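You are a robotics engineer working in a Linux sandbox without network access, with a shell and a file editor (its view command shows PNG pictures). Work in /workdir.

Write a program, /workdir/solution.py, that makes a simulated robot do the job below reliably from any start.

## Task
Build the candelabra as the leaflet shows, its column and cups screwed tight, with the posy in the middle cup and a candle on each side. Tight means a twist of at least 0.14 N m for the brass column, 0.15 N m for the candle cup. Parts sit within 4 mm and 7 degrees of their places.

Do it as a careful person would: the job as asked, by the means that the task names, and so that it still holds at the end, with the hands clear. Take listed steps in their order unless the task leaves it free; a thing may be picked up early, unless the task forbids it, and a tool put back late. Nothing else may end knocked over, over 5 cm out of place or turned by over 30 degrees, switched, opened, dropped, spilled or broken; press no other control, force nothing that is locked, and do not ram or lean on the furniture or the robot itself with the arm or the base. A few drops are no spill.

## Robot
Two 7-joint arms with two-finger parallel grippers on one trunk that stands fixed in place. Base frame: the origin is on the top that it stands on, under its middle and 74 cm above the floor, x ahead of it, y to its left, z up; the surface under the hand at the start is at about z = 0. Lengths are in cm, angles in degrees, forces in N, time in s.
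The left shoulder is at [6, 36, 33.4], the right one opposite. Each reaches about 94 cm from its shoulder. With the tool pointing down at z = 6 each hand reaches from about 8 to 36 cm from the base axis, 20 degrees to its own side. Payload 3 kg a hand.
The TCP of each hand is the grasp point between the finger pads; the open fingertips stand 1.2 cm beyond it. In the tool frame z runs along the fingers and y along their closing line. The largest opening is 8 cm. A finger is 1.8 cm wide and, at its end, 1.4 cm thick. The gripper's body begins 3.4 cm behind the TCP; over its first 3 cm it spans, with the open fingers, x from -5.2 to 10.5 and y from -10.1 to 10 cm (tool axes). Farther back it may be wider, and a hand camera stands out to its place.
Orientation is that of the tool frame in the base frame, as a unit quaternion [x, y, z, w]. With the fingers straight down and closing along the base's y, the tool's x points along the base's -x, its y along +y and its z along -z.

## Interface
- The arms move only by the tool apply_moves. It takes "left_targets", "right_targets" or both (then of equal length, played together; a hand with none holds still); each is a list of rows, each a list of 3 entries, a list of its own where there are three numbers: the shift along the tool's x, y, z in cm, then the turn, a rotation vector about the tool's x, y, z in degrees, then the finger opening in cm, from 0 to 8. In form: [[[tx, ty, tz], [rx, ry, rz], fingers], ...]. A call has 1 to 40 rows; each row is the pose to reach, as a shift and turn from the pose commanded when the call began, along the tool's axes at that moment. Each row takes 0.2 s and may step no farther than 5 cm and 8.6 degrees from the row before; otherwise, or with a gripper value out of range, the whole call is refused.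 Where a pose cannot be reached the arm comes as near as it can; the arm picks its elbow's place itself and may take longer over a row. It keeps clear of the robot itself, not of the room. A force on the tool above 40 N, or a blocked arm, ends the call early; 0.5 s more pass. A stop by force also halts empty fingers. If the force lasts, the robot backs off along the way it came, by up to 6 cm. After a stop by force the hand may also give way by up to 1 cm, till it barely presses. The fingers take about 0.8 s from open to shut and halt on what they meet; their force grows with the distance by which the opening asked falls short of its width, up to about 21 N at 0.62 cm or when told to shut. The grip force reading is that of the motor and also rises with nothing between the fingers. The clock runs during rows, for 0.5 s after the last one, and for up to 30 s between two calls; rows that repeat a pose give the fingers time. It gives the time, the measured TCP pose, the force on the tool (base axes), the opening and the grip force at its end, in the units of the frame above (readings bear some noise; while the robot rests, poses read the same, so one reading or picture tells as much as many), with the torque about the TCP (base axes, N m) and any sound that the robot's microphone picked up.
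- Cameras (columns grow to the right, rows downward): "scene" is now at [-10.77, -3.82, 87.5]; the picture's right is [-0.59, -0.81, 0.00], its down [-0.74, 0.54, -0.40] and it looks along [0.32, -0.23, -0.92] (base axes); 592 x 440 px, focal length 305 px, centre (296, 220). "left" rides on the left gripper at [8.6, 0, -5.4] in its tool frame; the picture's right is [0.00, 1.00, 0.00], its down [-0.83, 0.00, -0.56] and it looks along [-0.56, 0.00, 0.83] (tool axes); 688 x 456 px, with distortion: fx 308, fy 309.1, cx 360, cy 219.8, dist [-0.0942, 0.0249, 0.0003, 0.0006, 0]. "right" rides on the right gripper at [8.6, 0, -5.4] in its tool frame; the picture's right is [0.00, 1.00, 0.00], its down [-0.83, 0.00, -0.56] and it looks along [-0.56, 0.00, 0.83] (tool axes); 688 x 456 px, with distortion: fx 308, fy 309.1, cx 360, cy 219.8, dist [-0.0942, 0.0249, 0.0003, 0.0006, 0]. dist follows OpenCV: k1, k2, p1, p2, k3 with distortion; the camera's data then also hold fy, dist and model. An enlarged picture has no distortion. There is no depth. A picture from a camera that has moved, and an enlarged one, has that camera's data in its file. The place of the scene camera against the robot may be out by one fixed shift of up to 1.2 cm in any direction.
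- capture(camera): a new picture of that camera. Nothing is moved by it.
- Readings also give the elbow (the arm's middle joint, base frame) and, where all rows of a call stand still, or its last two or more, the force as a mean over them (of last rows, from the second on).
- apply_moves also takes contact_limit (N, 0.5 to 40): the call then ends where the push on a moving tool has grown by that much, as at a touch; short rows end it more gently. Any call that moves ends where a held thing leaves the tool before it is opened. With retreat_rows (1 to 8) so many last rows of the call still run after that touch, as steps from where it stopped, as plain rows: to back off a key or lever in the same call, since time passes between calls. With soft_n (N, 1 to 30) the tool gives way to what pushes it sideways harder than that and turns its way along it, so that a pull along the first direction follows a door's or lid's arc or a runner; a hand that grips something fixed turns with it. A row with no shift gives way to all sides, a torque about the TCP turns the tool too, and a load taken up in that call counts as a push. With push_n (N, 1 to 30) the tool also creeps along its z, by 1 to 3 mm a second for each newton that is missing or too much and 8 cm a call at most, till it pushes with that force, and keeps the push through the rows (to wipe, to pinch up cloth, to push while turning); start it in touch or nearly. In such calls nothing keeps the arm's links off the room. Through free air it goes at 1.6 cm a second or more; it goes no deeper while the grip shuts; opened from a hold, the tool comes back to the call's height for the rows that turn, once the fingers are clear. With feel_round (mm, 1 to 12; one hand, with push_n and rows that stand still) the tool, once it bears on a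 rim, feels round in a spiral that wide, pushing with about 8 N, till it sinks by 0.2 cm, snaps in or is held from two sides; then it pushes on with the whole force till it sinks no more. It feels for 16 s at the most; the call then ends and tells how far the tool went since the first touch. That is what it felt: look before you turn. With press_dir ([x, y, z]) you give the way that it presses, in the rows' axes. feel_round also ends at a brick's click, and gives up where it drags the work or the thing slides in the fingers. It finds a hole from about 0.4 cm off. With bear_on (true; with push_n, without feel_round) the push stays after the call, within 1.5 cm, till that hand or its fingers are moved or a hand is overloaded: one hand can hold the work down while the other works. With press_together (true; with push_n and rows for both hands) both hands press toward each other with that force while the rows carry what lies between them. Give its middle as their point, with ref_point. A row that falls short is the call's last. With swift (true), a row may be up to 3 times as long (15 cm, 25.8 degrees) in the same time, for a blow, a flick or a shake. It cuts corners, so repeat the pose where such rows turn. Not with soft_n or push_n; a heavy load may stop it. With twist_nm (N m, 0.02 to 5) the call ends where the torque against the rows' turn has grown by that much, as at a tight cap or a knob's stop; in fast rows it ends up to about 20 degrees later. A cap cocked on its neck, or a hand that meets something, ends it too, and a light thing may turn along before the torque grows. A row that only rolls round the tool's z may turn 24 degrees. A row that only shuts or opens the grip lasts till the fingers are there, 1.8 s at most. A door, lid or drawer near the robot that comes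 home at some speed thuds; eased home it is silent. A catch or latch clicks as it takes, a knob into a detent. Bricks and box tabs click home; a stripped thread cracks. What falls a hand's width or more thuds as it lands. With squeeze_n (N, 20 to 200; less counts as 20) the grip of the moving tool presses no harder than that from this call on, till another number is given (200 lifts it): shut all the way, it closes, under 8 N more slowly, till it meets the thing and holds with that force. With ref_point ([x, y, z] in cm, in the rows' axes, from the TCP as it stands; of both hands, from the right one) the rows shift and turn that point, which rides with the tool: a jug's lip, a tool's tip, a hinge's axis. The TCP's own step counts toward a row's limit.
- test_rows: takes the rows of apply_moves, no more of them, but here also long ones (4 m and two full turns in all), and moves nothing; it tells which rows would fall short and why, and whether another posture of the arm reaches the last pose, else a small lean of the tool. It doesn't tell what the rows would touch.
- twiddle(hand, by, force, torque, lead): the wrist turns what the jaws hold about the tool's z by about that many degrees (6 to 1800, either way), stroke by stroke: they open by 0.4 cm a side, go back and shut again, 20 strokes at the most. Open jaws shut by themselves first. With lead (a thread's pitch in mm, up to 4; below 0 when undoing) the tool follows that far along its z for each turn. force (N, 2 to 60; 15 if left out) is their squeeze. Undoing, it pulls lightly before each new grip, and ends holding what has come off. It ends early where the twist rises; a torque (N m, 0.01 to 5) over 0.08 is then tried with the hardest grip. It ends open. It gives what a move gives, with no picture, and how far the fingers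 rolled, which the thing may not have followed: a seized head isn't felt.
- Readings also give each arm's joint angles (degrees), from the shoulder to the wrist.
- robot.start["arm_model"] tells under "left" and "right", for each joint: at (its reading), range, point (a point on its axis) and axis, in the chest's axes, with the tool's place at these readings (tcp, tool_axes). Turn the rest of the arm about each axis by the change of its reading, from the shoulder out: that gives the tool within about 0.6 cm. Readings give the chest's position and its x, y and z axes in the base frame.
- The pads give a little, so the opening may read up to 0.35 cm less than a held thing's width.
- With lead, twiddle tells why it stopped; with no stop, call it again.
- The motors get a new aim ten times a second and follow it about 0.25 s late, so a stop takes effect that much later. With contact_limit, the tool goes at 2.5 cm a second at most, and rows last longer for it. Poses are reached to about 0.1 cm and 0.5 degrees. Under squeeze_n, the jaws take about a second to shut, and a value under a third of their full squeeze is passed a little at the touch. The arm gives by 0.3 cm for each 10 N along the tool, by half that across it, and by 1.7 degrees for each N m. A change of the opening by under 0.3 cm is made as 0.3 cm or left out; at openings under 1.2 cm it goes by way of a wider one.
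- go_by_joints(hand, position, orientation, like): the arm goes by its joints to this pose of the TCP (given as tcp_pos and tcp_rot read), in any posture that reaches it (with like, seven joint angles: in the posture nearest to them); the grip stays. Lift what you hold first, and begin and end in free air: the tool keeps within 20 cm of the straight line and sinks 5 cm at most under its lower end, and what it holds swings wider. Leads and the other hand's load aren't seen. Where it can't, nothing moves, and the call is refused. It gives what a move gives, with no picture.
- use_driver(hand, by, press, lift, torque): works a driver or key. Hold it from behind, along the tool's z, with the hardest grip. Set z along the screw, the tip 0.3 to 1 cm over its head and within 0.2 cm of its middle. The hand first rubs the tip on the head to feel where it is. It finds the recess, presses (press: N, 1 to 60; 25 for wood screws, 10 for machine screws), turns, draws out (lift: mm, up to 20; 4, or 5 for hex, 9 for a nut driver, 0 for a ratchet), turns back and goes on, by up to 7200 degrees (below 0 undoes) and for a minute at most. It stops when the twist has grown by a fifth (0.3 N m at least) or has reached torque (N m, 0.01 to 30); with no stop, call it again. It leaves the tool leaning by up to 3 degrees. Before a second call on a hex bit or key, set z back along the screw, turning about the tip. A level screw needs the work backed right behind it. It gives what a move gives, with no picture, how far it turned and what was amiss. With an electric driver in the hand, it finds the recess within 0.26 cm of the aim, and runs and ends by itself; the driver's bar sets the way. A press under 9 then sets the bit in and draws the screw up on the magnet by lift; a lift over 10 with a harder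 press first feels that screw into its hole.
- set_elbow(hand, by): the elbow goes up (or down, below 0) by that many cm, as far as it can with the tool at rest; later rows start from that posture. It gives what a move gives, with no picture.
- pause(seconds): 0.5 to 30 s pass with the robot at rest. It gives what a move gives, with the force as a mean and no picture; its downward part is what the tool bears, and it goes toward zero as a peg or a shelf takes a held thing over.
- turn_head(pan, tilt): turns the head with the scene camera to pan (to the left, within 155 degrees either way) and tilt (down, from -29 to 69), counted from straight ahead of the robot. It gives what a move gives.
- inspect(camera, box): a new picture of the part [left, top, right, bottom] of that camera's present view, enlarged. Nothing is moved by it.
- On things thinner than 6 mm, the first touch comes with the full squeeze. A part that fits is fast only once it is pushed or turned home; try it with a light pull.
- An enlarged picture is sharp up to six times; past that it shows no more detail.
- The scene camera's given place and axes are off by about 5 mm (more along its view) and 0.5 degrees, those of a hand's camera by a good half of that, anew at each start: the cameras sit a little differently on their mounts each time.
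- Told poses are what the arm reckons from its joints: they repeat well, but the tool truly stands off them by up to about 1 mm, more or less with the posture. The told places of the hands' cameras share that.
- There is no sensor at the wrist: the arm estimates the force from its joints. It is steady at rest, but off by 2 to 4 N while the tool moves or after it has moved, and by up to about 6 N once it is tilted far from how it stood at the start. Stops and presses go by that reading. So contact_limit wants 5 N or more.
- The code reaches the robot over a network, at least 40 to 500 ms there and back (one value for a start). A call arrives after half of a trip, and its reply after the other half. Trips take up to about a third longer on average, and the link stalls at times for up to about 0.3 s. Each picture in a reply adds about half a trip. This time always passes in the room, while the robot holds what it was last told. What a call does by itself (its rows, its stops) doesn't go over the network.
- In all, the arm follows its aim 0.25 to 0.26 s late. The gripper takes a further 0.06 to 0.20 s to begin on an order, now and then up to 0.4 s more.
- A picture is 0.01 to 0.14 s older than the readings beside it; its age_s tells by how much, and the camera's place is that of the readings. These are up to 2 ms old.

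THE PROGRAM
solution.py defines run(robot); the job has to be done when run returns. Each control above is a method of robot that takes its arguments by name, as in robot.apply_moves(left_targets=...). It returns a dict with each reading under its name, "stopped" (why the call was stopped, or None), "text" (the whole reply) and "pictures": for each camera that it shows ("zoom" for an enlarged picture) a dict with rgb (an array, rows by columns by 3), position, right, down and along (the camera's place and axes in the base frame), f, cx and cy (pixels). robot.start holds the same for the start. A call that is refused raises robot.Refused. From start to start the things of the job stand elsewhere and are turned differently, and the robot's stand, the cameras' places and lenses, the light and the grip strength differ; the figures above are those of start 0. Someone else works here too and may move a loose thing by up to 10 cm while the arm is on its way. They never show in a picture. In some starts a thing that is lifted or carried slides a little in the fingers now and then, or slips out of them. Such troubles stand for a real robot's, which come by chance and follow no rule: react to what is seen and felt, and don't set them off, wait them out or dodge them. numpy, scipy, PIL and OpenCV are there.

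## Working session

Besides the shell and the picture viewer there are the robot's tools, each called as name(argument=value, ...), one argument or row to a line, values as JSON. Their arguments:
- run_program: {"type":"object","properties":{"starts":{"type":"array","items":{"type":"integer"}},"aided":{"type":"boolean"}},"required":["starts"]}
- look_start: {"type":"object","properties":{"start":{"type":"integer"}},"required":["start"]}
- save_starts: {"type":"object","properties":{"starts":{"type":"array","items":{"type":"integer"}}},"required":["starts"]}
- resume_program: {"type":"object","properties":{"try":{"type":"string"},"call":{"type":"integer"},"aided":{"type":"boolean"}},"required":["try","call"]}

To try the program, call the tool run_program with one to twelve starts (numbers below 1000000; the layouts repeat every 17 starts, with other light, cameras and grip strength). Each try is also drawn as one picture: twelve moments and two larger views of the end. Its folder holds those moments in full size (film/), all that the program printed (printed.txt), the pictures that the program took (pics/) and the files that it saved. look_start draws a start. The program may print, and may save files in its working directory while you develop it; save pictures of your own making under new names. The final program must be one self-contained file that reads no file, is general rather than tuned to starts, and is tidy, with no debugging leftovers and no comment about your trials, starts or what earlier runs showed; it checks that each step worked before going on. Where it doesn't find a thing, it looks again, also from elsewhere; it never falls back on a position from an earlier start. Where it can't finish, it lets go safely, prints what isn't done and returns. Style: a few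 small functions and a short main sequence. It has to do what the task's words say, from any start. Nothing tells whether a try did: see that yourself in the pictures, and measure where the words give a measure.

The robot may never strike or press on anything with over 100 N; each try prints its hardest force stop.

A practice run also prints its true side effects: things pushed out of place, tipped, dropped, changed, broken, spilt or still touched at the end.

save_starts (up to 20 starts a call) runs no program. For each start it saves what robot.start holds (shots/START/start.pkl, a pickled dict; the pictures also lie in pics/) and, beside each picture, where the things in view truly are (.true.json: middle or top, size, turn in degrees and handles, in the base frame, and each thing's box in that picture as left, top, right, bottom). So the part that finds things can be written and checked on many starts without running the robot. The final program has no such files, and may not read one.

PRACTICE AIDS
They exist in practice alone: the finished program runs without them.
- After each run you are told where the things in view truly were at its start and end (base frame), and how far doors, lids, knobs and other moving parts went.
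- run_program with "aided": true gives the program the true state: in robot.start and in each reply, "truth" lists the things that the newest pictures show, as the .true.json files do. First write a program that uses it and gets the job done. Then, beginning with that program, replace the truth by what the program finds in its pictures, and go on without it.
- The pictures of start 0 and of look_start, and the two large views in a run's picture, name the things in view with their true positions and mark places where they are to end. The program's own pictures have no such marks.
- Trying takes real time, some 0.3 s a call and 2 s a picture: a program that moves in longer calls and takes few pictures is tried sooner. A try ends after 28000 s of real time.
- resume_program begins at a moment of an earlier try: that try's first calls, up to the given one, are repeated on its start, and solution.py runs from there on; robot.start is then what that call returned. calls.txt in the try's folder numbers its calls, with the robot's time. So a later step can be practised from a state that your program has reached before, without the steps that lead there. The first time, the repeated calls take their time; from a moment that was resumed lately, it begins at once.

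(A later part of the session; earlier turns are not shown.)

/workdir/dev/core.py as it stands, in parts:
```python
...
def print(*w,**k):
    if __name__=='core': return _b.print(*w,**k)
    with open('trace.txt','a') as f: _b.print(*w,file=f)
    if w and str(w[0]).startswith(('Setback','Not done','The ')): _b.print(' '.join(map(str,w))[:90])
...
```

```bash
cd /workdir && cat src/h_find.py src/g_look.py src/b_shapes.py
```

```text
CELL = 0.4
FINE = (np.arange(-6, 54, CELL), np.arange(-76, 76, CELL), np.arange(CELL / 2, 13, CELL))
COARSE = (np.arange(-4, 70.0), np.arange(-86, 87.0), np.arange(0.5, 28))


def gather(pictures, maps, grid):
    """For each cell of the grid: the sum of the maps of the pictures that show it, and their number."""
    size = [len(axis) for axis in grid]
    total, count = np.zeros(size + [maps[0].shape[2]], np.float32), np.zeros(size, np.float32)
    for k, x in enumerate(grid[0]):
        cells = lattice([x], *grid[1:]).reshape(*size[1:], 3)
        for picture, image in zip(pictures, maps):
            u = picture.project(cells)
            shown = picture.shows(u)
            total[k] += sample(image, u).reshape(total[k].shape) * shown[..., None]
            count[k] += shown
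    return total, count


def colour_hulls(pictures):
    """For each colour: how far the pictures agree that a cell of the fine grid has it."""
    colours = ['brass', 'wax', 'tape', 'wood', 'flower']
    maps = [(255 * np.dstack([picture.likeness(colour) for colour in colours])).astype(np.uint8) for picture in pictures]
    total, count = gather(pictures, maps, FINE)
    return {colour: (total[..., k] / 255 / np.maximum(count, 1.3)) ** 2 for k, colour in enumerate(colours)}


def cell_of(points):
    index = np.round((points - [axis[0] for axis in FINE]) / CELL).astype(int)
    return tuple(np.moveaxis(index.clip(0, [len(axis) - 1 for axis in FINE]), -1, 0))


def climb(rate, pose, middle):
    """The best rated pose near the given one, shifted and turned any way about the middle."""
    for spread in np.repeat([1.0, 0.6, 0.3, 0.15], 3):
        x = RANDOM.normal(0, spread, (6, 250)) * (np.arange(250) > 0)
        turned = turn('x', 14 * x[3]) @ turn('y', 14 * x[4]) @ turn('z', 10 * x[5])
        tries = pose @ shift(*0.7 * x[:3] + middle[:, None]) @ turned @ shift(*-middle)
        pose = tries[np.argmax(rate(tries))]
    return rate(pose), pose


def guesses(shape, rest, hulls, count, askew):
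    """The poses at one kind of rest, or askew near it, that best match the hull of the shape's colour: (score, pose)."""
    random, hull, pose = np.random.default_rng(0), hulls[shape.colour], shape.rested(*rest)
    body = carry(pose, shape.cloud)
    box = random.uniform(body.min(0) - 1.2, body.max(0) + 1.2, (8000, 3))
    beside = cKDTree(body[:, :2]).query(box[:, :2])[0] > 0.45
    shell = box[beside & (cKDTree(body).query(box)[0] < 1.1) & (box[:, 2] > rest[1] + 0.2)]
    heart = body[np.argmin(norm(body - body.mean(0)))]
    body, shell, stem = (random.permutation(points)[:100] for points in (body, shell, carry(pose, shape.body)))

    def rate(moves):
        score = hull[cell_of(carry(moves, body))].mean(-1) - hull[cell_of(carry(moves, shell))].mean(-1)
        if shape is POSY:
            score *= 1 + 0.7 * hulls['tape'][cell_of(carry(moves, stem))].mean(-1)
        return score + askew * carry(moves, body)[..., 2].min(-1).clip(None, 0)

    strong = np.argwhere(hull[:, :, cell_of(heart)[2]] > 0.3)
    spots = np.column_stack([FINE[0][strong[:, 0]], FINE[1][strong[:, 1]], np.zeros(len(strong))])
    spots = thinned(spots, 0.8 if len(spots) > 4000 else CELL / 2)
    upright = rest[0] % 180 == 0
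    yaws = [0.0] if upright and shape.round else np.arange(0, 180 if upright else 360, 10 if shape.round else 4)
    turned = turn('z', yaws) @ shift(-heart[0], -heart[1])
    score, found = np.array([rate(shift(*spots.T) @ T) for T in turned]), []
    while len(found) < count and score.size and score.max() > 0.25 - 0.1 * askew:
        i, k = np.unravel_index(np.argmax(score), score.shape)
        move = shift(*spots[k]) @ turned[i]
        found.append(climb(rate, move, heart) if askew else (score[i, k], move))
        score[:, norm(spots - spots[k]) < max(2, np.ptp(body[:, 0]) / 3)] = 0
    return [(score, move @ pose) for score, move in found]


def colour_share(thing, pictures):
    """The share of the thing's outline that has its colour. Of the posy, some of the tape has to show."""
    points, values = carry(thing.pose, thing.shape.body[::7]), [[0.0]]
    colour, weight = ('tape', 2.5) if thing.shape is POSY else (thing.shape.colour, 1.0)
    for picture in pictures:
        u, blooms = picture.project(points), picture.paint([carry(thing.pose, piece) for piece in thing.shape.blooms])
        values.append(lookup(picture.likeness(colour), u)[picture.shows(u) & (lookup(blooms, u) == 0)])
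    return min(weight * np.concatenate(values).mean(), 1.0)


def unlikely(thing, rest, known):
    """A forfeit for a rest that doesn't agree with what lies under the thing, or that is rare."""
    under = [other.shape.height for other in known if other.shape in STANDS
             and (abs(carry(inv(other.pose), thing.middle[None])) < other.shape.cloud.max(0))[0, :2].all()]
    agrees = 0 < rest[1] <= under[0] + 0.85 if under else rest[1] == 0
    return 0.2 * (not agrees) + 0.08 * (rest[0] == 180) + 0.2 * (thing.shape is DISH and rest[1] == 0.8)


def either_way(thing):
    """The thing's pose, and for a lying one that looks much the same from both ends, the reverse."""
    alike = thing.shape in (COLUMN, CUP, CANDLE) and 45 < thing.tilt < 135
    return [about(shift(*thing.middle), way) @ thing.pose for way in [0, 180][:1 + alike]]


def candidates(shape, count, hulls, pictures, known, askew):
    """Things of the shape that may be there, fitted to the pictures: (merit, thing)."""
    rests = [(tilt, 1.2) for tilt in {tilt for tilt, _ in shape.rests}] if askew else shape.rests
    rough = [(score - (0.25 if askew else unlikely(Thing(shape, pose), rest, known)), pose)
             for rest in rests for score, pose in guesses(shape, rest, hulls, count + 3, askew)]
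    spread = [0.3, 0.3, 0.4, 6, 6, 4] if askew else [0.3, 0.3, 0.05, 0, 0, 3]
    for score, pose in sorted(rough, key=lambda guess: -guess[0])[:3 + 3 * count]:
        fits = [refine(shape, twin, pictures, spread) for twin in either_way(Thing(shape, pose))]
        pose, quality = max(fits, key=lambda fit: fit[1])
        yield 0.7 * quality * colour_share(Thing(shape, pose), pictures) + 0.6 * score, Thing(shape, pose)


def find(wanted, hulls, pictures, known, askew=False):
    """The wanted shapes, as far as they are seen clear of the known things."""
    fitted = [fit for shape in dict.fromkeys(wanted)
              for fit in candidates(shape, wanted.count(shape), hulls, pictures, known, askew)]
    found, wanted = [], list(wanted)
    for merit, thing in sorted(fitted, key=lambda fit: -fit[0]):
        thing.merit = merit  # DEV
        ALL.append(thing)  # DEV
        rivals = [other.cloud for other in known + found if other.shape.colour == thing.shape.colour]
        shared = rivals and np.mean(cKDTree(np.vstack(rivals)).query(thing.cloud[::5])[0] < 0.5) > 0.2
        if merit > (0.42 if thing.shape is POSY else 0.55) - 0.05 * askew and thing.shape in wanted and not shared:
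            found.append(thing)
            wanted.remove(thing.shape)
            hulls[thing.shape.colour][cell_of(thing.cloud)] = 0
    return found


def unexplained(picture, things):
    """The pixels that show neither the work top, the floor behind the robot, nor one of the things."""
    plain = picture.likeness('table')
    for thing in things:
        inside = cv2.dilate(picture.paint(thing.pieces), np.ones((7, 7))) > 0
        own = 1.0 if thing.shape is POSY else 1 - picture.likeness('flower')
        plain = np.maximum(plain, inside * own)
    behind = picture.on_level(lattice(*map(np.arange, plain.shape))[:, ::-1], 0)[:, 0] < -4
    return cv2.medianBlur(((plain < 0.4) & ~behind.reshape(plain.shape)).astype(np.uint8), 5).astype(np.float32)


def clutter_in(pictures, things):
    """Points of whatever else stands on the top: the cells that no picture sees through."""
    plain, views = gather(pictures, [1 - unexplained(picture, things)[..., None] for picture in pictures], COARSE)
    free, cells = plain[..., 0] > 0.5, lattice(*COARSE)
    apart = cKDTree(np.vstack([thing.cloud for thing in things])).query(cells, distance_upper_bound=2)[0] > 1.2
    apart &= (norm(cells[:, :2] - [2, 0]) > 8) & (norm(abs(cells[:, :2]) - [6, 36]) > 13)
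    solid = ~free & apart.reshape(free.shape) & (COARSE[2] < ceiling(~free[..., 0] & (views[..., 0] > 0))[..., None])
    solid[..., 0] &= ndimage.binary_opening(solid[..., 0] & (views[..., 0] > 0), np.ones((2, 2)))
    for level in range(1, solid.shape[2]):
        below = solid[..., level - 1]
        solid[..., level] &= (views[..., level] > 2) | below | ndimage.binary_dilation(below) & (views[..., level] > 0)
    lumps = ndimage.label(solid)[0]
    solid &= np.bincount(lumps.ravel())[lumps] > 8
    return skin((solid * (COARSE[2] + 0.5)).max(2))


def skin(heights):
    """The cells of the coarse grid on the surface of a map of heights."""
    solid = COARSE[2] < heights[..., None]
    return lattice(*COARSE)[(solid & ~ndimage.binary_erosion(solid)).ravel()]


def pared(clutter):
    """The clutter less a cm all round, as the pictures make it out wider than it is. Slim things keep their size."""
    heights = np.zeros((len(COARSE[0]), len(COARSE[1])))
    np.maximum.at(heights, tuple((clutter[:, :2] - [COARSE[0][0], COARSE[1][0]]).astype(int).T), clutter[:, 2] + 0.5)
    core = ndimage.grey_erosion(heights, size=3)
    return skin(np.where(heights > ndimage.grey_dilation(core, size=5) + 2, heights, core))


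def ceiling(footprints):
    """How high things can be: only the wide leaflets are tall, and they lean back from their front edges."""
    wide = ndimage.binary_opening(footprints, np.ones((15, 15)))
    front = ndimage.minimum_filter1d(np.where(wide.any(0), wide.argmax(0), 99), 7)
    behind = np.arange(len(wide))[:, None] - front
    return np.where(behind < -6, 19, 2 * behind + 1.5)


ALL = []  # DEV


# ---------------------------------------------------------------- finding things

def lattice(*axes):
    return np.stack(np.meshgrid(*axes, indexing='ij'), -1).reshape(-1, len(axes))


HEADINGS = np.arange(0, 360, 15.0)
FIXTURES = np.vstack([filled(MAST_FOOT), lattice([68.0], np.arange(-90, 90, 2), np.arange(20, 90, 2)),
                      lattice(np.arange(-30, 70, 2), [-88.0, 88.0], np.arange(0, 90, 2))])
UNSEEN = np.vstack([lattice(np.arange(-20, 70, 2), np.arange(-90, 90, 2), [28.0]), FIXTURES])
LOOKOUTS = [(56, 18, 20), (33, 4, 0), (14, 15, 0), (37, 36, 0), (18, 60, 0)]  # x, y, tilt toward the robot


def hide_robot(picture, rig, arm):
    """Mark the pixels in which the arms and the mast may show."""
    own = np.column_stack([arm.chain.balls(arm.joints), Chain.RADII])
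    balls = np.vstack([MAST + (-0.5, 0, 0, 0.6), own, arm_balls(arm.other, arm.other.joints)[:len(own)]]
                      + [base_balls(a) - (0, 0, 0, 1.5) for a in rig.arms])
    rows, columns = picture.covered.shape
    rays = unit(picture.ray(lattice(np.arange(0, rows, 4), np.arange(0, columns, 4))[:, ::-1] + 1.5))
    middles = balls[:, :3] - picture.pose[:3, 3]
    along = rays @ middles.T
    hit = ((along > balls[:, 3]) & ((middles ** 2).sum(1) - along ** 2 < balls[:, 3] ** 2)).any(1)
    picture.paint([piece for piece in MAST_FOOT if picture.depth(piece).min() > 1], picture.covered)
    picture.covered |= np.kron(hit.reshape(-(-rows // 4), -1), np.ones((4, 4), np.uint8))[:rows, :columns]


def rest(arm, obstacles, spot=np.zeros(2)):
    q = rest_posture(arm, spot)
    if norm(arm_balls(arm, q) - arm_balls(arm, arm.joints)).max() > 6:
        go(arm, q, obstacles)


def overview(rig, height):
    """Pictures straight down on the whole work top from both hands."""
    pictures = []
    for arm in rig.arms:
        rest(arm.other, UNSEEN)
        for x, y, tilt in LOOKOUTS:
            poses = shift(x, arm.side * y, height) @ turn('y', tilt) @ tool_down(HEADINGS, 30) @ shift(*-MOUNT[:3, 3])
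            plans = Space(arm, UNSEEN, margin=1.0).plans(poses[:, None], 1.5 * abs(np.sin(np.radians(HEADINGS))))
            if plans:
                go(arm, plans[0].joints[0], UNSEEN)
                pictures.append(arm.picture())
                hide_robot(pictures[-1], rig, arm)
    dump_survey(pictures)  # DEV
    return pictures


# ---------------------------------------------------------------- the parts' shapes (z up from the underside)

def circle(radius, z, n=40):
    a = np.arange(n) * 2 * np.pi / n
    return np.column_stack([radius * np.cos(a), radius * np.sin(a), np.full(n, z)])


def lathe(profile, x=0.0):
    """Convex pieces of a turned body, from (radius, z) pairs."""
    return [np.vstack([circle(*a), circle(*b)]) + (x, 0, 0) for a, b in zip(profile, profile[1:]) if a[1] != b[1]]


def tube(path, radius):
    """Convex pieces of a bent rod, from (x, z) pairs."""
    ends = np.insert(np.array(path, float), 1, 0, axis=1)
    return [carry(pointing(a, b - a), lathe([(radius, -0.08), (radius, norm(b - a) + 0.08)])[0])
            for a, b in zip(ends, ends[1:])]


def block(length, width, height):
    """The one convex piece of a block."""
    corners = np.array([(-1, -1), (1, -1), (1, 1), (-1, 1)]) * [length / 2, width / 2]
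    loop = np.vstack([np.linspace(a, b, 48, endpoint=False) for a, b in zip(corners, np.roll(corners, -1, 0))])
    return [np.vstack([np.insert(loop, 2, z, axis=1) for z in (0, height)])]


def thinned(points, cell):
    return points[np.unique(np.round(points / cell), axis=0, return_index=True)[1]]


def filled(pieces):
    """Points that fill convex pieces, those on the surface first."""
    loops = [a + (b - a) * t for piece in pieces for a, b in [np.split(piece, 2)]
             for t in np.linspace(0, 1, 2 + int(norm(b[0] - a[0]) / 0.4))]
    inner = [loop.mean(0) + (loop - loop.mean(0)) * t for loop in loops
             for t in np.arange(0, 1, 0.4 / norm(loop - loop.mean(0)).max())]
    return thinned(np.vstack(loops + inner), 0.35)


@dataclass(eq=False)
class Shape:
    name: str
    colour: str
    pieces: list  # convex point sets
    rings: list  # sharp circular edges: (x, radius, z, the way that their face looks along z)
    rests: list  # how it may be found: (tilt, height of what it rests on)
    lying: float = None  # its tilt when it is laid down
    round: bool = True
    blooms: list = ()  # pieces that only take up room

    def __post_init__(self):
        self.body, self.cloud = filled(self.pieces), filled([*self.pieces, *self.blooms])
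        self.height = self.cloud[:, 2].max()

    def rested(self, tilt, level=0.0):
        """Its pose at rest, with its middle over the origin."""
        pose = turn('x', tilt) @ shift(z=-self.height / 2)
        return shift(z=level - carry(pose, self.cloud)[:, 2].min()) @ pose


@dataclass(eq=False)
class Thing:
    shape: Shape
    pose: np.ndarray
    close: bool = False  # whether it was seen from close by

    @property
    def cloud(self):
        return carry(self.pose, self.shape.cloud)

    @property
    def middle(self):
        return (self.pose @ shift(z=self.shape.height / 2))[:3, 3]

    @property
    def tilt(self):
        return angle(self.pose[:3, 2], UP)

    @property
    def pieces(self):
        return [carry(self.pose, piece) for piece in [*self.shape.pieces, *self.shape.blooms]]


ARM_X, SEAT_Z, PEG, BOSS_Z, CUP_FLOOR = 8.8, 6.1, 2.1, 2.6, 1.0
BEND = [(0.8, 4.1), (3.1, 4.45), (6.25, 2.9), (8.1, 3.1), (8.7, 3.7), (ARM_X, 5.1)]
SEAT = [(0.55, 5.1), (1.2, 5.87), (1.2, SEAT_Z), (0.3, SEAT_Z), (0.3, 6.93), (0.2, 7.05)]
HUB = [(0.6, 0), (0.8, 0.2), (0.8, PEG), (1.25, PEG), (1.25, 2.6), (0.9, 2.9), (0.9, 5.5)] + SEAT[1:]
STUDS = (0.0, -ARM_X, ARM_X)

BOSS = Shape('boss', 'brass', lathe([(1.5, 2.0), (1.5, BOSS_Z), (0.4, BOSS_Z), (0.4, 3.3), (0.3, 3.4)]),
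             [(0, 1.5, BOSS_Z, 1), (0, 0.3, 3.4, 1)], [])
FOOT = Shape('foot', 'brass', lathe([(5.6, 0), (5.6, 0.72), (5.52, 0.82), (1.5, 2.0)]) + BOSS.pieces,
             [(0, 5.56, 0.8, 1)] + BOSS.rings, [(0, 0)])
COLUMN = Shape('column', 'brass', lathe([(1.5, 0), (1.5, 0.5), (1.05, 1.0), (0.95, 1.4), (1.2, 2.8), (0.95, 4.2),
                                         (1.3, 4.8), (1.3, 7.0)]),
               [(0, 1.3, 7.0, 1), (0, 0.95, 7.0, 1), (0, 1.5, 0, -1)], [(92, 0), (0, 0), (180, 0), (92, 0.8)], 92)
BRANCH = Shape('branch', 'brass', lathe(HUB) + lathe(SEAT, -ARM_X) + lathe(SEAT, ARM_X) + tube(BEND, 0.42)
               + tube([(-x, z) for x, z in BEND], 0.42),
               [(x, r, z, 1) for x in STUDS for r, z in ((1.2, SEAT_Z), (0.2, 7.05))],
               [(0, 0), (0, 0.9), (92, 0)], 92, round=False)
DISH = Shape('dish', 'brass', lathe([(1.2, 0), (2.6, 0.5), (2.6, 1.1)]),
             [(0, 2.6, 1.1, 1), (0, 2.44, 1.1, 1), (0, 0.36, 0.3, 1), (0, 1.2, 0, -1), (0, 0.36, 0, -1)],
             [(0, 1.6), (0, 0), (0, 0.8), (0, 3), (180, 0), (180, 0.8)], 80)
CUP = Shape('cup', 'brass', lathe([(1.1, 0), (1.1, 0.5), (1.45, 1.1), (1.45, 3.4)]),
            [(0, 1.45, 3.4, 1), (0, 1.2, 3.4, 1), (0, 1.1, 0, -1)], [(0, 0), (0, 0.8), (90, 0), (90, 0.8), (180, 0)], 90)
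CANDLE = Shape('candle', 'wax', lathe([(0.9, 0), (1.05, 0.2), (1.05, 11.2), (0.3, 12.6)]), [],
               [(0, 0.8), (0, 0), (90, 0), (90, 0.8)], 90)
BLOOMS = Shape('blooms', 'flower', lathe([(1.0, 5.0), (1.4, 6.0), (2.3, 6.3), (2.45, 7.6), (1.0, 9.4)]), [], [])
POSY = Shape('posy', 'flower', lathe([(0.85, 0), (1.05, 0.25), (1.05, 5.0)]), [], [(78, 0), (0, 0), (0, 0.8)], 78,
             blooms=BLOOMS.pieces)
SCONCE = Shape('cup', 'brass', CUP.pieces + [piece - (0, 0, 0.25) for piece in DISH.pieces], CUP.rings[:2], [])
SEAT_TOP = Shape('seat', 'brass', lathe(SEAT), [(0, 1.2, SEAT_Z, 1), (0, 0.2, 7.05, 1)], [])
STUD = Shape('stud', 'brass', lathe([(0.3, 0.3), (0.3, 0.83), (0.2, 0.95)]), [(0, 0.2, 0.95, 1)], [])  # over a dish
STANDS = [Shape(name, 'wood', block(*size), [], [(0, 0)], round=False) for name, size in (
    ('board', (12.4, 19.6, 0.8)), ('candle block', (6, 19, 3)), ('branch holder', (12, 5.6, 3)))]
KIT = [FOOT, BRANCH, DISH, DISH, DISH, COLUMN, CUP, CUP, CUP, CANDLE, CANDLE, POSY]
```

```bash
cd /workdir && dev/lg 039_start57 190 0 1e9 eased,lowered | head -70; ls runs/039_start57 | head -50
```

```text
[ 1] mounts [0.91 0.76 0.8 0.9 0.75 0.9 0.9 0.92 0.8 0.9 0.9 0.91 0.9 0.92 0.91 0.92 0.91 0.9 0.9 0.8 0.92 0.9 0.91 0.91]
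[ 1] left mount [-0.27 -0.15 -0.14 0.09 -0.13 0.02]
[ 4] mounts [0.52 0.36 0.87 0.88 0.36 0.32 0.88 0.5 0.88 0.4 0.4 0.88 0.88 0.88 0.44 0.52 0.88 0.88 0.88 0.89 0.88 0.46 0.88 0.89]
[ 4] right mount [-0.06 -0.12 0.31 0.1 0.03 -0.08]
[ 72] survey 71.7 [('foot', 12.4, 6.9, 1.7, 0), ('branch', 28.4, 0.7, 1.3, 92), ('dish', 29.7, 35.6, 2.1, 0), ('dish', 36.7, 36.7, 2.1, 0), ('dish', 22.8, 34.5, 2.1, 0), ('column', 27.2, 17.
[ 72] site [ 37. -16.5] 120 4.81 7 12
[ 72] MOVE foot [12.4 6.9 1.7] right lean 0 z3.2 -> 0.0 cost 5.4 cpu 102
[ 107] look foot [12.21 7.04 1.64] moved [-0.23 0.11 -0.06] 0.0deg q 0.91 x 0.97 err [-0.09 0.04 -0.06]
[ 114] gap 2.97 3.0
Setback: the foot slipped from the fingers
[ 182] survey 182.4 [('foot', 27.9, -1.7, 1.7, 0), ('dish', 29.7, 35.6, 2.1, 0), ('dish', 36.7, 36.8, 2.1, 0), ('dish', 22.8, 34.5, 2.1, 0), ('column', 27.2, 17.3, 1.4, 92), ('cup', 23.8, 27
[ 182] rehearsal: no branch is seen
[ 182] site [27.9 -1.7] 120 stays 2.02 8 2
[ 182] rehearsal: no branch is seen
[ 182] site [27.9 -1.7] 60 stays 2.75 8 2
[ 182] rehearsal: no branch is seen
[ 182] site [27.9 -1.7] 150 stays 2.79 8 2
[ 182] MOVE column [27.2 17.3 1.4] left lean -52 z5.9 -> ('station', array([17.6, 11.6, 6.8])) cost 12.3 cpu 182
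[ 230] look column [27.1 17.33 1.42] moved [-0.11 -0. -0. ] 1.4deg q 0.93 x 0.89 err [-0. 0.03 0.02]
[ 235] gap 2.58 2.6
[ 245] load column [17.27 12.48 6.19] moved [-0.14 0.52 0.14] 0.5deg q 0.65 x 1.00 err [-0.13 0.58 0.19]
[ 254] MOVE column [17.5 12. 3.5] right lean 0 z6.0 -> 0.0 cost 4.9 cpu 186
[ 265] astray left [-15. 0. 14. 0. 1. -0. -1.] None
[ 267] astray left [-15. 0. 14. -0. 1. 0. -0.] None
[ 269] astray left [-29. 1. 30. -2. -1. 1. 0.] None
[ 283] look column [17.54 11.64 3.49] moved [ 0.04 -0.36 -0.01] 0.0deg q 0.97 x 0.72 err [-0.06 0.04 -0.01]
[ 288] gap 2.6 2.6
[ 299] load column [27.93 -1.55 10.02] moved [-0.01 0.02 0.01] 0.2deg q 0.98 x 1.00 err [0.03 0.05 0.02]
[ 305] support foot [27.96 -1.66 2.46] moved [ 0.08 -0.01 0.76] 0.3deg q 0.24 x 0.00 err [ 0.36 0.34 -1.44]
[ 315] support foot [27.54 -1.95 1.67] moved [-0.34 -0.29 -0.03] 0.0deg q 0.22 x 0.00 err [-0.06 0.05 -2.23]
[ 324] support foot [27.39 -1.74 1.74] moved [-0.49 -0.09 0.04] 0.0deg q 0.18 x 0.00 err [-0.21 0.26 -2.16]
Setback: the foot is not where it was seen
[ 388] survey 388.4 [('dish', 29.7, 35.6, 2.1, 0), ('dish', 22.8, 34.5, 2.1, 0), ('dish', 36.7, 36.8, 2.1, 0), ('cup', 23.8, 27.9, 2.5, 0), ('cup', 37.7, 30.0, 2.5, 0), ('cup', 30.8, 28.9, 2
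[ 388] MOVE column [17.5 11.6 3.5] right lean 0 z6.0 -> 0.0 cost 9.4 cpu 214
[ 409] load column [27.81 -1.78 9.96] moved [ 0.02 0.03 -0.03] 0.1deg q 0.99 x 1.00 err [ 0.01 0.02 -0.04]
[ 415] support foot [27.52 -1.44 1.76] moved [-0.24 0.43 0.06] 0.0deg q 0.20 x 0.00 err [-0.08 0.56 -2.14]
[ 424] support foot [27.5 -1.45 1.79] moved [-0.25 0.41 0.09] 0.0deg q 0.29 x 0.00 err [-0.1 0.55 -2.11]
[ 434] support foot [27.52 -1.47 1.77] moved [-0.24 0.4 0.07] 0.0deg q 0.20 x 0.00 err [-0.08 0.53 -2.13]
Setback: the foot is not where it was seen
[ 500] survey 499.5 [('dish', 29.7, 35.7, 2.1, 0), ('dish', 22.8, 34.6, 2.1, 0), ('dish', 36.6, 36.8, 2.1, 0), ('cup', 30.8, 28.9, 2.5, 0), ('cup', 37.6, 30.1, 2.5, 0), ('cup', 23.8, 27.9, 2
[ 500] MOVE column [17.5 11.6 3.5] right lean 0 z6.0 -> ('station', array([29.5, 12. , 6.6])) cost 23.5 cpu 250
[ 530] load column [29.54 12.08 6.06] moved [-0. 0.01 0.01] 0.6deg q 0.98 x 1.00 err [-0.06 0.08 -0.04]
[ 539] MOVE column [29.5 12. 3.5] left lean 0 z6.0 -> 0.0 cost 5.6 cpu 253
[ 558] look column [29.58 12.01 3.5 ] moved [0.08 0.01 0. ] 0.0deg q 0.96 x 0.79 err [-0.02 0.01 0. ]
[ 564] gap 2.51 2.6
[ 571] load column [27.68 -1.72 9.99] moved [ 0.02 -0.05 0.02] 0.4deg q 0.90 x 1.00 err [-0.02 0.08 -0.01]
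[ 576] support foot [28.51 -3.2 1.95] moved [ 0.75 -1.48 0.25] 0.1deg q 0.24 x 0.00 err [ 0.91 -1.2 -1.95]
[ 586] support foot [28.57 -3.33 1.79] moved [ 0.82 -1.61 0.09] 0.0deg q 0.28 x 0.00 err [ 0.97 -1.33 -2.11]
[ 595] support foot [28.55 -3.28 1.83] moved [ 0.79 -1.55 0.13] 0.6deg q 0.22 x 0.00 err [ 0.95 -1.28 -2.07]
Setback: the foot is not where it was seen
 >> go_by_joints heard: thud
Setback: the column slipped from the fingers
[ 674] survey 674.3 [('dish', 29.7, 35.6, 2.1, 0), ('dish', 22.7, 34.5, 2.1, 0), ('dish', 36.6, 36.7, 2.1, 0), ('column', 47.6, 45.6, 3.5, 0), ('cup', 23.8, 27.9, 2.5, 0), ('cup', 37.6, 30.0
[ 674] MOVE column [47.6 45.6 3.5] left lean 75 z5.9 -> ('station', array([36.9, 17.9, 6.5])) cost 15.0 cpu 300
[ 720] look column [47.47 45.47 3.48] moved [-0.1 -0.14 -0.03] 0.0deg q 0.93 x 0.79 err [-0.03 -0.13 -0.02]
[ 725] gap 2.53 2.6
[ 732] load column [36.98 18.02 5.97] moved [ 0.02 0.02 -0.04] 0.2deg q 0.91 x 1.00 err [-0.02 -0.08 -0.03]
[ 739] MOVE column [37. 18. 3.5] left lean 0 z6.0 -> 0.0 cost 6.6 cpu 304
[ 747] look column [37.03 18.04 3.5 ] moved [0.03 0.04 0. ] 0.0deg q 0.97 x 0.77 err [0.03 0.04 0. ]
[ 753] gap 2.6 2.6
[ 758] load column [27.73 -1.73 10.08] moved [-0.01 0.02 0.08] 0.3deg q 0.93 x 1.00 err [ 0.03 0.07 -0.02]
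[ 763] support foot [28.17 -3.33 1.62] moved [ 0.44 -1.54 -0.08] 0.0deg q 0.26 x 0.00 err [ 0.57 -1.33 -2.28]
[ 773] support foot [28.16 -3.3 1.75] moved [ 0.43 -1.51 0.05] 0.0deg q 0.29 x 0.00 err [ 0.56 -1.3 -2.15]
[ 782] support foot [28.1 -3. 2.09] moved [ 0.36 -1.21 0.39] 0.5deg q 0.25 x 0.00 err [ 0.5 -1. -1.81]
Setback: the foot is not where it was seen
[ 846] survey 846.1 [('dish', 29.7, 35.6, 2.1, 0), ('dish', 22.7, 34.5, 2.1, 0), ('dish', 36.6, 36.7, 2.1, 0), ('cup', 37.6, 30.0, 2.5, 0), ('cup', 23.8, 27.9, 2.5, 0), ('cup', 30.7, 28.9, 2
[ 846] MOVE column [37. 18. 3.5] left lean 0 z6.0 -> 0.0 cost 12.8 cpu 336
[ 879] load column [27.81 -1.68 10.04] moved [ 0.01 -0.02 -0.01] 0.1deg q 0.91 x 1.00 err [0.01 0.02 0.04]
[ 885] support foot [28.63 -3.46 1.68] moved [ 0.86 -1.71 -0.02] 0.0deg q 0.25 x 0.00 err [ 1.03 -1.46 -2.22]
[ 894] support foot [28.61 -3.39 1.78] moved [ 0.84 -1.64 0.08] 0.0deg q 0.29 x 0.00 err [ 1.01 -1.39 -2.12]
calls.pkl
calls.txt
f0107_look_foot.jpg
f0229_look_column.jpg
f0244_load_column.jpg
f0282_look_column.jpg
f0299_load_column.jpg
f0305_support_foot.jpg
f0314_support_foot.jpg
f0323_support_foot.jpg
f0408_load_column.jpg
f0414_support_foot.jpg
f0424_support_foot.jpg
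f0434_support_foot.jpg
f0530_load_column.jpg
f0557_look_column.jpg
f0570_load_column.jpg
f0576_support_foot.jpg
f0585_support_foot.jpg
f0595_support_foot.jpg
f0719_look_column.jpg
f0732_load_column.jpg
f0747_look_column.jpg
f0757_load_column.jpg
f0763_support_foot.jpg
f0773_support_foot.jpg
f0782_support_foot.jpg
f0879_load_column.jpg
f0884_support_foot.jpg
f0894_support_foot.jpg
f0903_support_foot.jpg
f0910_load_column.jpg
film
film.png
pics
printed.txt
solution.py
state_00071.7.pkl
state_00182.4.pkl
state_00253.8.pkl
state_00538.6.pkl
state_00674.3.pkl
state_00739.4.pkl
survey_0071.pkl
survey_0182.pkl
survey_0388.pkl
survey_0499.pkl
survey_0674.pkl
survey_0846.pkl
trace.txt
```

```bash
cd /workdir && ls runs/039_start57/film; ./py - <<'E'
import cv2
im=cv2.imread('/workdir/runs/039_start57/film.png'); print(im.shape)
E
sed -n 1,60p runs/039_start57/calls.txt | cut -c1-200 | sed -n 30,60p
```

```text
00_0s.png
01_23s.png
02_60s.png
03_113s.png
04_143s.png
05_178s.png
06_284s.png
07_356s.png
08_453s.png
09_586s.png
10_828s.png
11_925s.png
(1000, 1280, 3)
30 43.5 s go_by_joints
31 43.6 s capture
32 45.7 s go_by_joints
33 47.6 s go_by_joints
34 50.4 s go_by_joints
35 52.3 s go_by_joints
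36 55.0 s go_by_joints
37 55.2 s capture
38 57.8 s go_by_joints
39 60.1 s go_by_joints
40 62.5 s go_by_joints
41 62.7 s capture
42 64.4 s go_by_joints
43 66.6 s go_by_joints
44 66.7 s capture
45 69.4 s go_by_joints
46 69.5 s capture
47 71.7 s go_by_joints
48 71.9 s capture
49 104.0 s go_by_joints
50 105.9 s go_by_joints
51 107.2 s apply_moves
52 107.4 s inspect
53 109.1 s apply_moves
54 112.6 s apply_moves
55 114.4 s apply_moves
56 115.2 s apply_moves
57 118.2 s go_by_joints
58 119.0 s apply_moves
59 120.5 s apply_moves
60 122.6 s go_by_joints
```

View /workdir/runs/039_start57/f0305_support_foot.jpg

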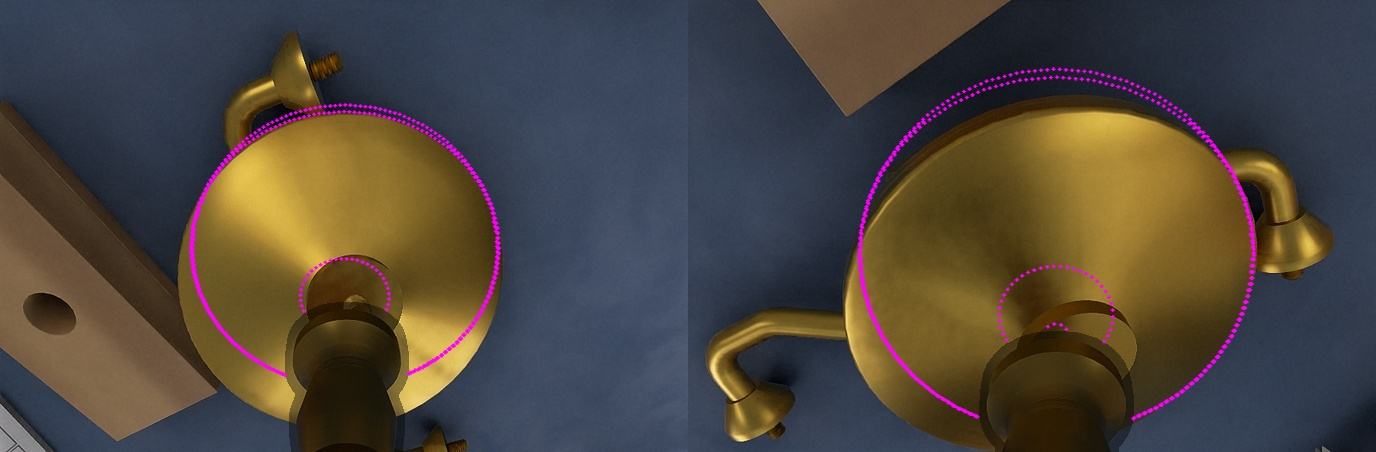

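```bash
cd /workdir && dev/lg 039_start56 170 0 1e9 eased,lowered,mounts | head -48; echo; dev/lg 039_start56 170 0 1e9 eased,lowered | grep -c MOVE
```

```text
[ 1] left mount [ 0.01 0.28 0.13 0.06 -0.04 0.27]
[ 5] right mount [-0.06 -0.08 0.22 0.03 -0.07 0.17]
[ 70] survey 70.0 [('foot', 15.2, -6.0, 1.7, 0), ('branch', 42.5, -1.1, 1.3, 92), ('dish', 32.7, 36.1, 2.1, 0), ('dish', 39.7, 35.7, 2.1, 0), ('dish', 25.7, 36.5, 2.1, 0)
[ 70] site [ 40. -22.5] 90 5.36 7 12
[ 70] MOVE foot [15.2 -6. 1.7] right lean 10 z3.2 -> 0.0 cost 6.0 cpu 125
[ 105] look foot [15.28 -6.09 1.66] moved [ 0.04 -0.06 -0.07] 0.0deg q 0.92 x 0.98 err [-0.12 -0.09 -0.04]
[ 110] gap 2.94 3.0
[ 118] load foot [ 39.97 -22.52 4.68] moved [-0.01 -0.01 -0.14] 0.4deg q 0.81 x 1.00 err [-0.03 -0.02 -0.02]
[ 118] load foot [ 39.97 -22.53 4.68] moved [0. 0. 0.] 0.0deg q 0.82 x 1.00 err [-0.03 -0.03 -0.02]
[ 125] sight foot [ 39.97 -22.54 1.68] moved [-0.03 -0.04 -0.02] 0.1deg q 0.93 x 0.97 err [-0.03 -0.04 -0.02]
[ 125] MOVE column [14.1 15.8 1.4] right lean -52 z5.9 -> ('station', array([20.9, -3. , 6.8])) cost 12.2 cpu 134
[ 138] astray left [-13. 0. 13. -1. -0. 0. 0.] None
[ 143] look column [14.25 15.87 1.44] moved [0.11 0.05 0. ] 0.8deg q 0.82 x 0.92 err [-0.05 -0.03 0.04]
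[ 149] gap 2.58 2.6
[ 164] load column [19.86 -2.97 5.92] moved [-0.68 -0. -0.12] 6.6deg q 0.60 x 1.00 err [-0.64 0.03 -0.08]
[ 171] MOVE column [20.5 -3. 3.5] right lean 0 z6.0 -> 0.0 cost 5.6 cpu 139
[ 176] look column [21.53 -2.95 3.54] moved [1.03 0.05 0.04] 0.0deg q 0.93 x 0.64 err [-0.07 -0.15 0.04]
[ 182] gap 2.55 2.6
[ 188] load column [ 39.82 -22.59 10. ] moved [-0.1 0.06 -0.02] 0.2deg q 0.91 x 1.00 err [-0.08 -0.09 -0. ]
[ 194] support foot [ 39.92 -22.65 1.69] moved [-0.04 -0.11 -0.01] 0.1deg q 0.86 x 0.00 err [-0.08 -0.15 -0.01]
[ 194] tip [-0.01 -0. 0.01] 0.78
[ 194] load column [ 39.99 -22.57 10.06] moved [ 0. 0.01 -0. ] 0.1deg q 0.94 x 1.00 err [-0.11 -0.07 -0.04]
[ 202] sight foot [ 40. -22.69 1.68] moved [ 0.09 -0.04 -0.02] 0.2deg q 0.96 x 0.97 err [-0.1 -0.09 -0.02]
[ 202] on stud [0.01 0. 0.5 ] [ 0.1 -0.03 0.49]
[ 203] sight column [ 40.04 -22.68 6.58] moved [ 0.12 -0.03 0.22] 0.1deg q 0.89 x 0.00 err [-0.06 -0.08 -0.02]
[ 210] stroke 90.5 twist 0.04 F [-2.6 -4.5 9.5] [ 40.04 -22.68 3.08] 0.1 spring 0.0 abs 0.06
[ 210] yaw -143.0 [40.1, -22.6, 6.6] 0 err [-0.03 -0.11 -0.02]
[ 217] stroke 89.9 twist 0.01 F [-3. -4.7 9.4] [ 40.07 -22.71 3.08] 0.1 spring -0.09 abs 0.13
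[ 217] yaw 126.0 [40.1, -22.6, 6.5] 0 err [-0.01 -0.09 0.05]
[ 225] stroke 90.0 twist -0.02 F [-3.2 -5.2 9.3] [ 40.1 -22.7 3.05] 0.2 spring 0.0 abs -0.08
[ 225] yaw 36.0 [40.1, -22.6, 6.5] 0 err [-0.03 -0.09 0.02]
[ 232] stroke 90.0 twist -0.1 F [-6.2 -4.5 10.8] [ 40.08 -22.7 3.02] 0.2 spring -0.16 abs -0.11
[ 232] yaw -54.0 [40.1, -22.6, 6.5] 0 err [-0.03 -0.09 -0.02]
[ 239] stroke 90.1 twist -0.02 F [-4.9 -6.2 9.5] [ 40.08 -22.7 2.98] 0.2 spring 0.0 abs -0.01
[ 239] yaw -144.0 [40.1, -22.6, 6.4] 0 err [-0.02 -0.1 0.05]
[ 246] stroke 90.3 twist -0.02 F [-5.8 -8.5 11.8] [ 40.09 -22.71 2.95] 0.2 spring -0.09 abs -0.04
[ 246] yaw 126.0 [40.1, -22.6, 6.4] 0 err [-0.01 -0.09 0.02]
[ 253] stroke 89.8 twist 0.02 F [-5.2 -9.5 12.2] [ 40.09 -22.7 2.92] 0.2 spring -0.07 abs -0.02
[ 253] yaw 35.0 [40.1, -22.6, 6.4] 0 err [-0.04 -0.08 -0.04]
[ 260] stroke 90.3 twist 0.1 F [-2.6 -8.4 10.1] [ 40.07 -22.69 2.86] 0.2 spring -0.09 abs -0.02
[ 260] yaw -56.0 [40.1, -22.5, 6.3] 0 err [ 0.05 -0.06 0.05]
[ 268] stroke 90.0 twist -0.01 F [-1.7 -9.1 11. ] [ 40.16 -22.57 2.85] 0.3 spring -0.16 abs -0.04
[ 268] yaw -146.0 [40.1, -22.5, 6.3] 0 err [ 0.01 -0.05 0.01]
[ 276] stroke 90.5 twist -0.05 F [-4.7 -9. 11.9] [ 40.12 -22.57 2.81] 0.3 spring -0.16 abs -0.06
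[ 276] yaw 122.0 [40.1, -22.4, 6.3] 0 err [-0.01 -0.07 -0.01]
[ 283] stroke 89.7 twist 0.0 F [-1.4 -8.5 10.5] [ 40.1 -22.48 2.79] 0.3 spring 0.0 abs -0.06
[ 283] yaw 30.0 [40.2, -22.4, 6.2] 0 err [-0.06 0.03 0.05]
[ 290] stroke 90.3 twist 0.01 F [-5.4 -8.4 11.5] [ 40.15 -22.39 2.75] 0.2 spring 0.0 abs 0.02

45Traceback (most recent call last):
  File "/workdir/dev/lg", line 15, in <module>
    print(re.sub(' +',' ',l)[:w])
    ~~~~~^^^^^^^^^^^^^^^^^^^^^^^^
BrokenPipeError: [Errno 32] Broken pipe
```

```bash
cd /workdir && dev/lg 039_start55 200 0 1e9 eased,lowered,mounts,load,support,tip,sight,gap,on\ stud,look | grep -v '^     ' | head -60
```

```text
[ 2] left mount [ 0.3 0.13 -0.05 0.02 0.01 0.02]
[ 4] right mount [-0.12 0.04 -0.07 0.08 0.02 -0.02]
[ 66] survey 66.2 [('foot', 19.3, -28.6, 1.8, 0), ('branch', 30.3, -35.7, 1.3, 92), ('dish', 38.4, -5.9, 2.1, 0), ('dish', 24.3, -5.4, 2.2, 0), ('dish', 31.4, -5.7, 2.1, 0), ('column', 27.1, -47.8, 1.
[ 66] site [ 35.5 -22.5] 120 5.47 8 2
[ 66] site [14.5 -9. ] 135 5.72 8 2
[ 66] site [ 37. -22.5] 45 5.81 8 12
[ 66] MOVE foot [ 19.3 -28.6 1.8] left lean -22 z3.5 -> 0.0 cost 9.9 cpu 265
[ 103] astray right [ 29. 0. -29. -0. 0. 0. 0.] None
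[ 144] MOVE column [ 27.1 -47.8 1.4] right lean 110 z5.9 -> ('station', array([ 43. , -57.7, 2.1])) cost 4.0 cpu 276
[ 205] MOVE column [ 43. -60. 1.4] right lean 75 z5.9 -> ('station', array([ 13.2, -13.6, 6.5])) cost 13.4 cpu 289
[ 249] MOVE column [ 13. -13.5 3.5] left lean 0 z6.0 -> 0.0 cost 5.2 cpu 295
[ 319] stroke 89.8 twist -0.02 F [-1.2 3.3 6.4] [ 37.14 -22.74 2.85] 0.0 spring 0.0 abs 0.14
[ 319] yaw -129.0 [37.2, -22.6, 6.6] 0 err [-0.05 -0.1 -0.06]
[ 325] stroke 90.0 twist 0.0 F [-0.8 5.8 7. ] [ 37.16 -22.69 3.04] 0.1 spring -0.0 abs -0.07
[ 325] yaw 141.0 [37.2, -22.6, 6.5] 0 err [-0.04 -0.06 0.02]
[ 332] stroke 90.1 twist 0.0 F [-0.8 5.8 7.1] [ 37.17 -22.65 3.02] 0.2 spring 0.0 abs -0.02
[ 332] yaw 51.0 [37.2, -22.6, 6.5] 0 err [-0.03 -0.06 -0.01]
[ 339] stroke 90.2 twist -0.02 F [-0.2 6.3 7.2] [ 37.18 -22.64 2.99] 0.4 spring 0.0 abs -0.19
[ 339] yaw -39.0 [37.2, -22.6, 6.5] 0 err [ 0.01 -0.06 -0.04]
[ 345] stroke 89.7 twist -0.02 F [-0.7 6.3 7.1] [ 37.22 -22.64 2.96] 0.5 spring 0.0 abs -0.18
[ 345] yaw -128.0 [37.2, -22.6, 6.4] 0 err [-0.01 -0.06 -0. ]
[ 352] stroke 90.1 twist 0.0 F [-1.4 6.3 7.4] [ 37.2 -22.63 2.9 ] 0.5 spring 0.09 abs -0.12
[ 352] yaw 142.0 [37.2, -22.7, 6.4] 0 err [ 0.03 0.02 -0.03]
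[ 359] stroke 90.3 twist 0.02 F [-1.4 3.3 6.3] [ 37.24 -22.65 2.87] 0.6 spring 0.0 abs -0.25
[ 359] yaw 52.0 [37.2, -22.7, 6.4] 0 err [ 0.04 0.01 -0.06]
[ 366] stroke 90.0 twist 0.0 F [-1.7 3.7 6.7] [ 37.25 -22.66 2.84] 0.6 spring -0.0 abs -0.06
[ 366] yaw -37.0 [37.3, -22.6, 6.3] 0 err [-0.05 -0.09 0.01]
[ 372] stroke 89.7 twist 0.04 F [-1.7 4. 6.3] [ 37.26 -22.65 2.81] 0.6 spring 0.0 abs -0.09
[ 372] yaw -127.0 [37.3, -22.6, 6.3] 0 err [-0.07 -0.06 -0. ]
[ 379] stroke 90.2 twist 0.0 F [-1.8 3.8 6.5] [ 37.24 -22.62 2.8 ] 0.7 spring -0.09 abs -0.18
[ 379] yaw 143.0 [37.3, -22.6, 6.3] 0 err [-0.05 -0.05 -0.06]
[ 386] stroke 89.8 twist -0.03 F [-1.8 3.6 5.9] [ 37.26 -22.61 2.74] 0.7 spring 0.0 abs -0.19
[ 386] yaw 54.0 [37.3, -22.6, 6.2] 0 err [-0.04 -0.07 0.04]
[ 392] stroke 90.0 twist -0.02 F [-1.3 4. 6.1] [ 37.27 -22.63 2.75] 0.7 spring 0.0 abs -0.05
[ 392] yaw -36.0 [37.3, -22.6, 6.2] 0 err [-0.04 -0.05 0.01]
[ 398] stroke 90.4 twist 0.0 F [-1.7 3.4 6.2] [ 37.27 -22.61 2.71] 0.7 spring 0.0 abs -0.25
[ 398] yaw -124.0 [37.3, -22.6, 6.2] 0 err [-0.05 -0.08 -0.03]
[ 405] stroke 90.0 twist -0.01 F [-0.5 4.4 6.3] [ 37.26 -22.64 2.67] 0.7 spring -0.0 abs -0.14
[ 405] yaw 148.0 [37.3, -22.7, 6.2] 0 err [-0.05 0.02 -0.06]
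[ 412] stroke 74.7 twist 0.04 F [-1.6 5.7 6.7] [ 37.26 -22.64 2.64] 0.7 spring 0.16 abs -0.22
[ 412] yaw 75.0 [37.3, -22.7, 6.1] 0 err [-0.01 0.02 0.03]
[ 418] stroke 20.0 twist 0.17 F [-1.3 2.3 6.5] [ 37.29 -22.64 2.63] 0.6 spring 0.0 abs -0.03
[ 418] yaw 60.0 [37.3, -22.7, 6.1] 0 err [-0.01 0.02 -0.01]
[ 424] stroke 19.8 twist 0.27 F [-2.2 -0.2 6.1] [ 37.3 -22.65 2.59] 0.6 spring 0.0 abs 0.07
[ 424] yaw 48.0 [37.3, -22.7, 6.1] 0 err [-0.02 0.02 0.02]
[ 430] stroke 20.1 twist 0.3 F [ 0.9 -0.7 5.7] [ 37.29 -22.64 2.62] 0.6 spring 0.0 abs 0.14
[ 432] yaw 43.0 [37.4, -22.7, 6.1] 0 err [-0.08 0.06 0.02]
[ 432] MOVE branch [ 30.3 -35.7 1.3] right lean 105 z2.5 -> ('station', array([ 11.9, -13.5, 2.1])) cost 21.3 cpu 304
[ 483] refused right [ 52. -10. -0. 156. -85. 0. 30.] [ 37. -13. 23. 154. -118. -17. 40.] [ 90. -38. -0. 135. 0. 92. -45.] go_by_joints was refused: it found no way there; nothing moved
[ 493] astray right [ 21. 1. -26. 0. 9. -3. -4.] stopped (right hand): the arm was blocked (arm near the robot's body)
[ 493] replan right True
[ 495] astray right [ 21. 1. -26. 0. 10. -3. -4.] stopped (right hand): the arm was blocked (arm near the robot's body)
[ 495] replan right True
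[ 497] astray right [ 21. 1. -25. 0. 10. -4. -5.] stopped (right hand): the arm was blocked (arm near the robot's body)
[ 497] replan right True
[ 499] astray right [ 20. 0. -25. 0. 10. -4. -5.] stopped (right hand): the arm was blocked (arm near the robot's body)
[ 499] replan right True
[ 501] astray right [ 21. 0. -25. 0. 10. -4. -5.] stopped (right hand): the arm was blocked (arm near the robot's body)
[ 501] replan right True
Setback: no clear way for the right arm
```

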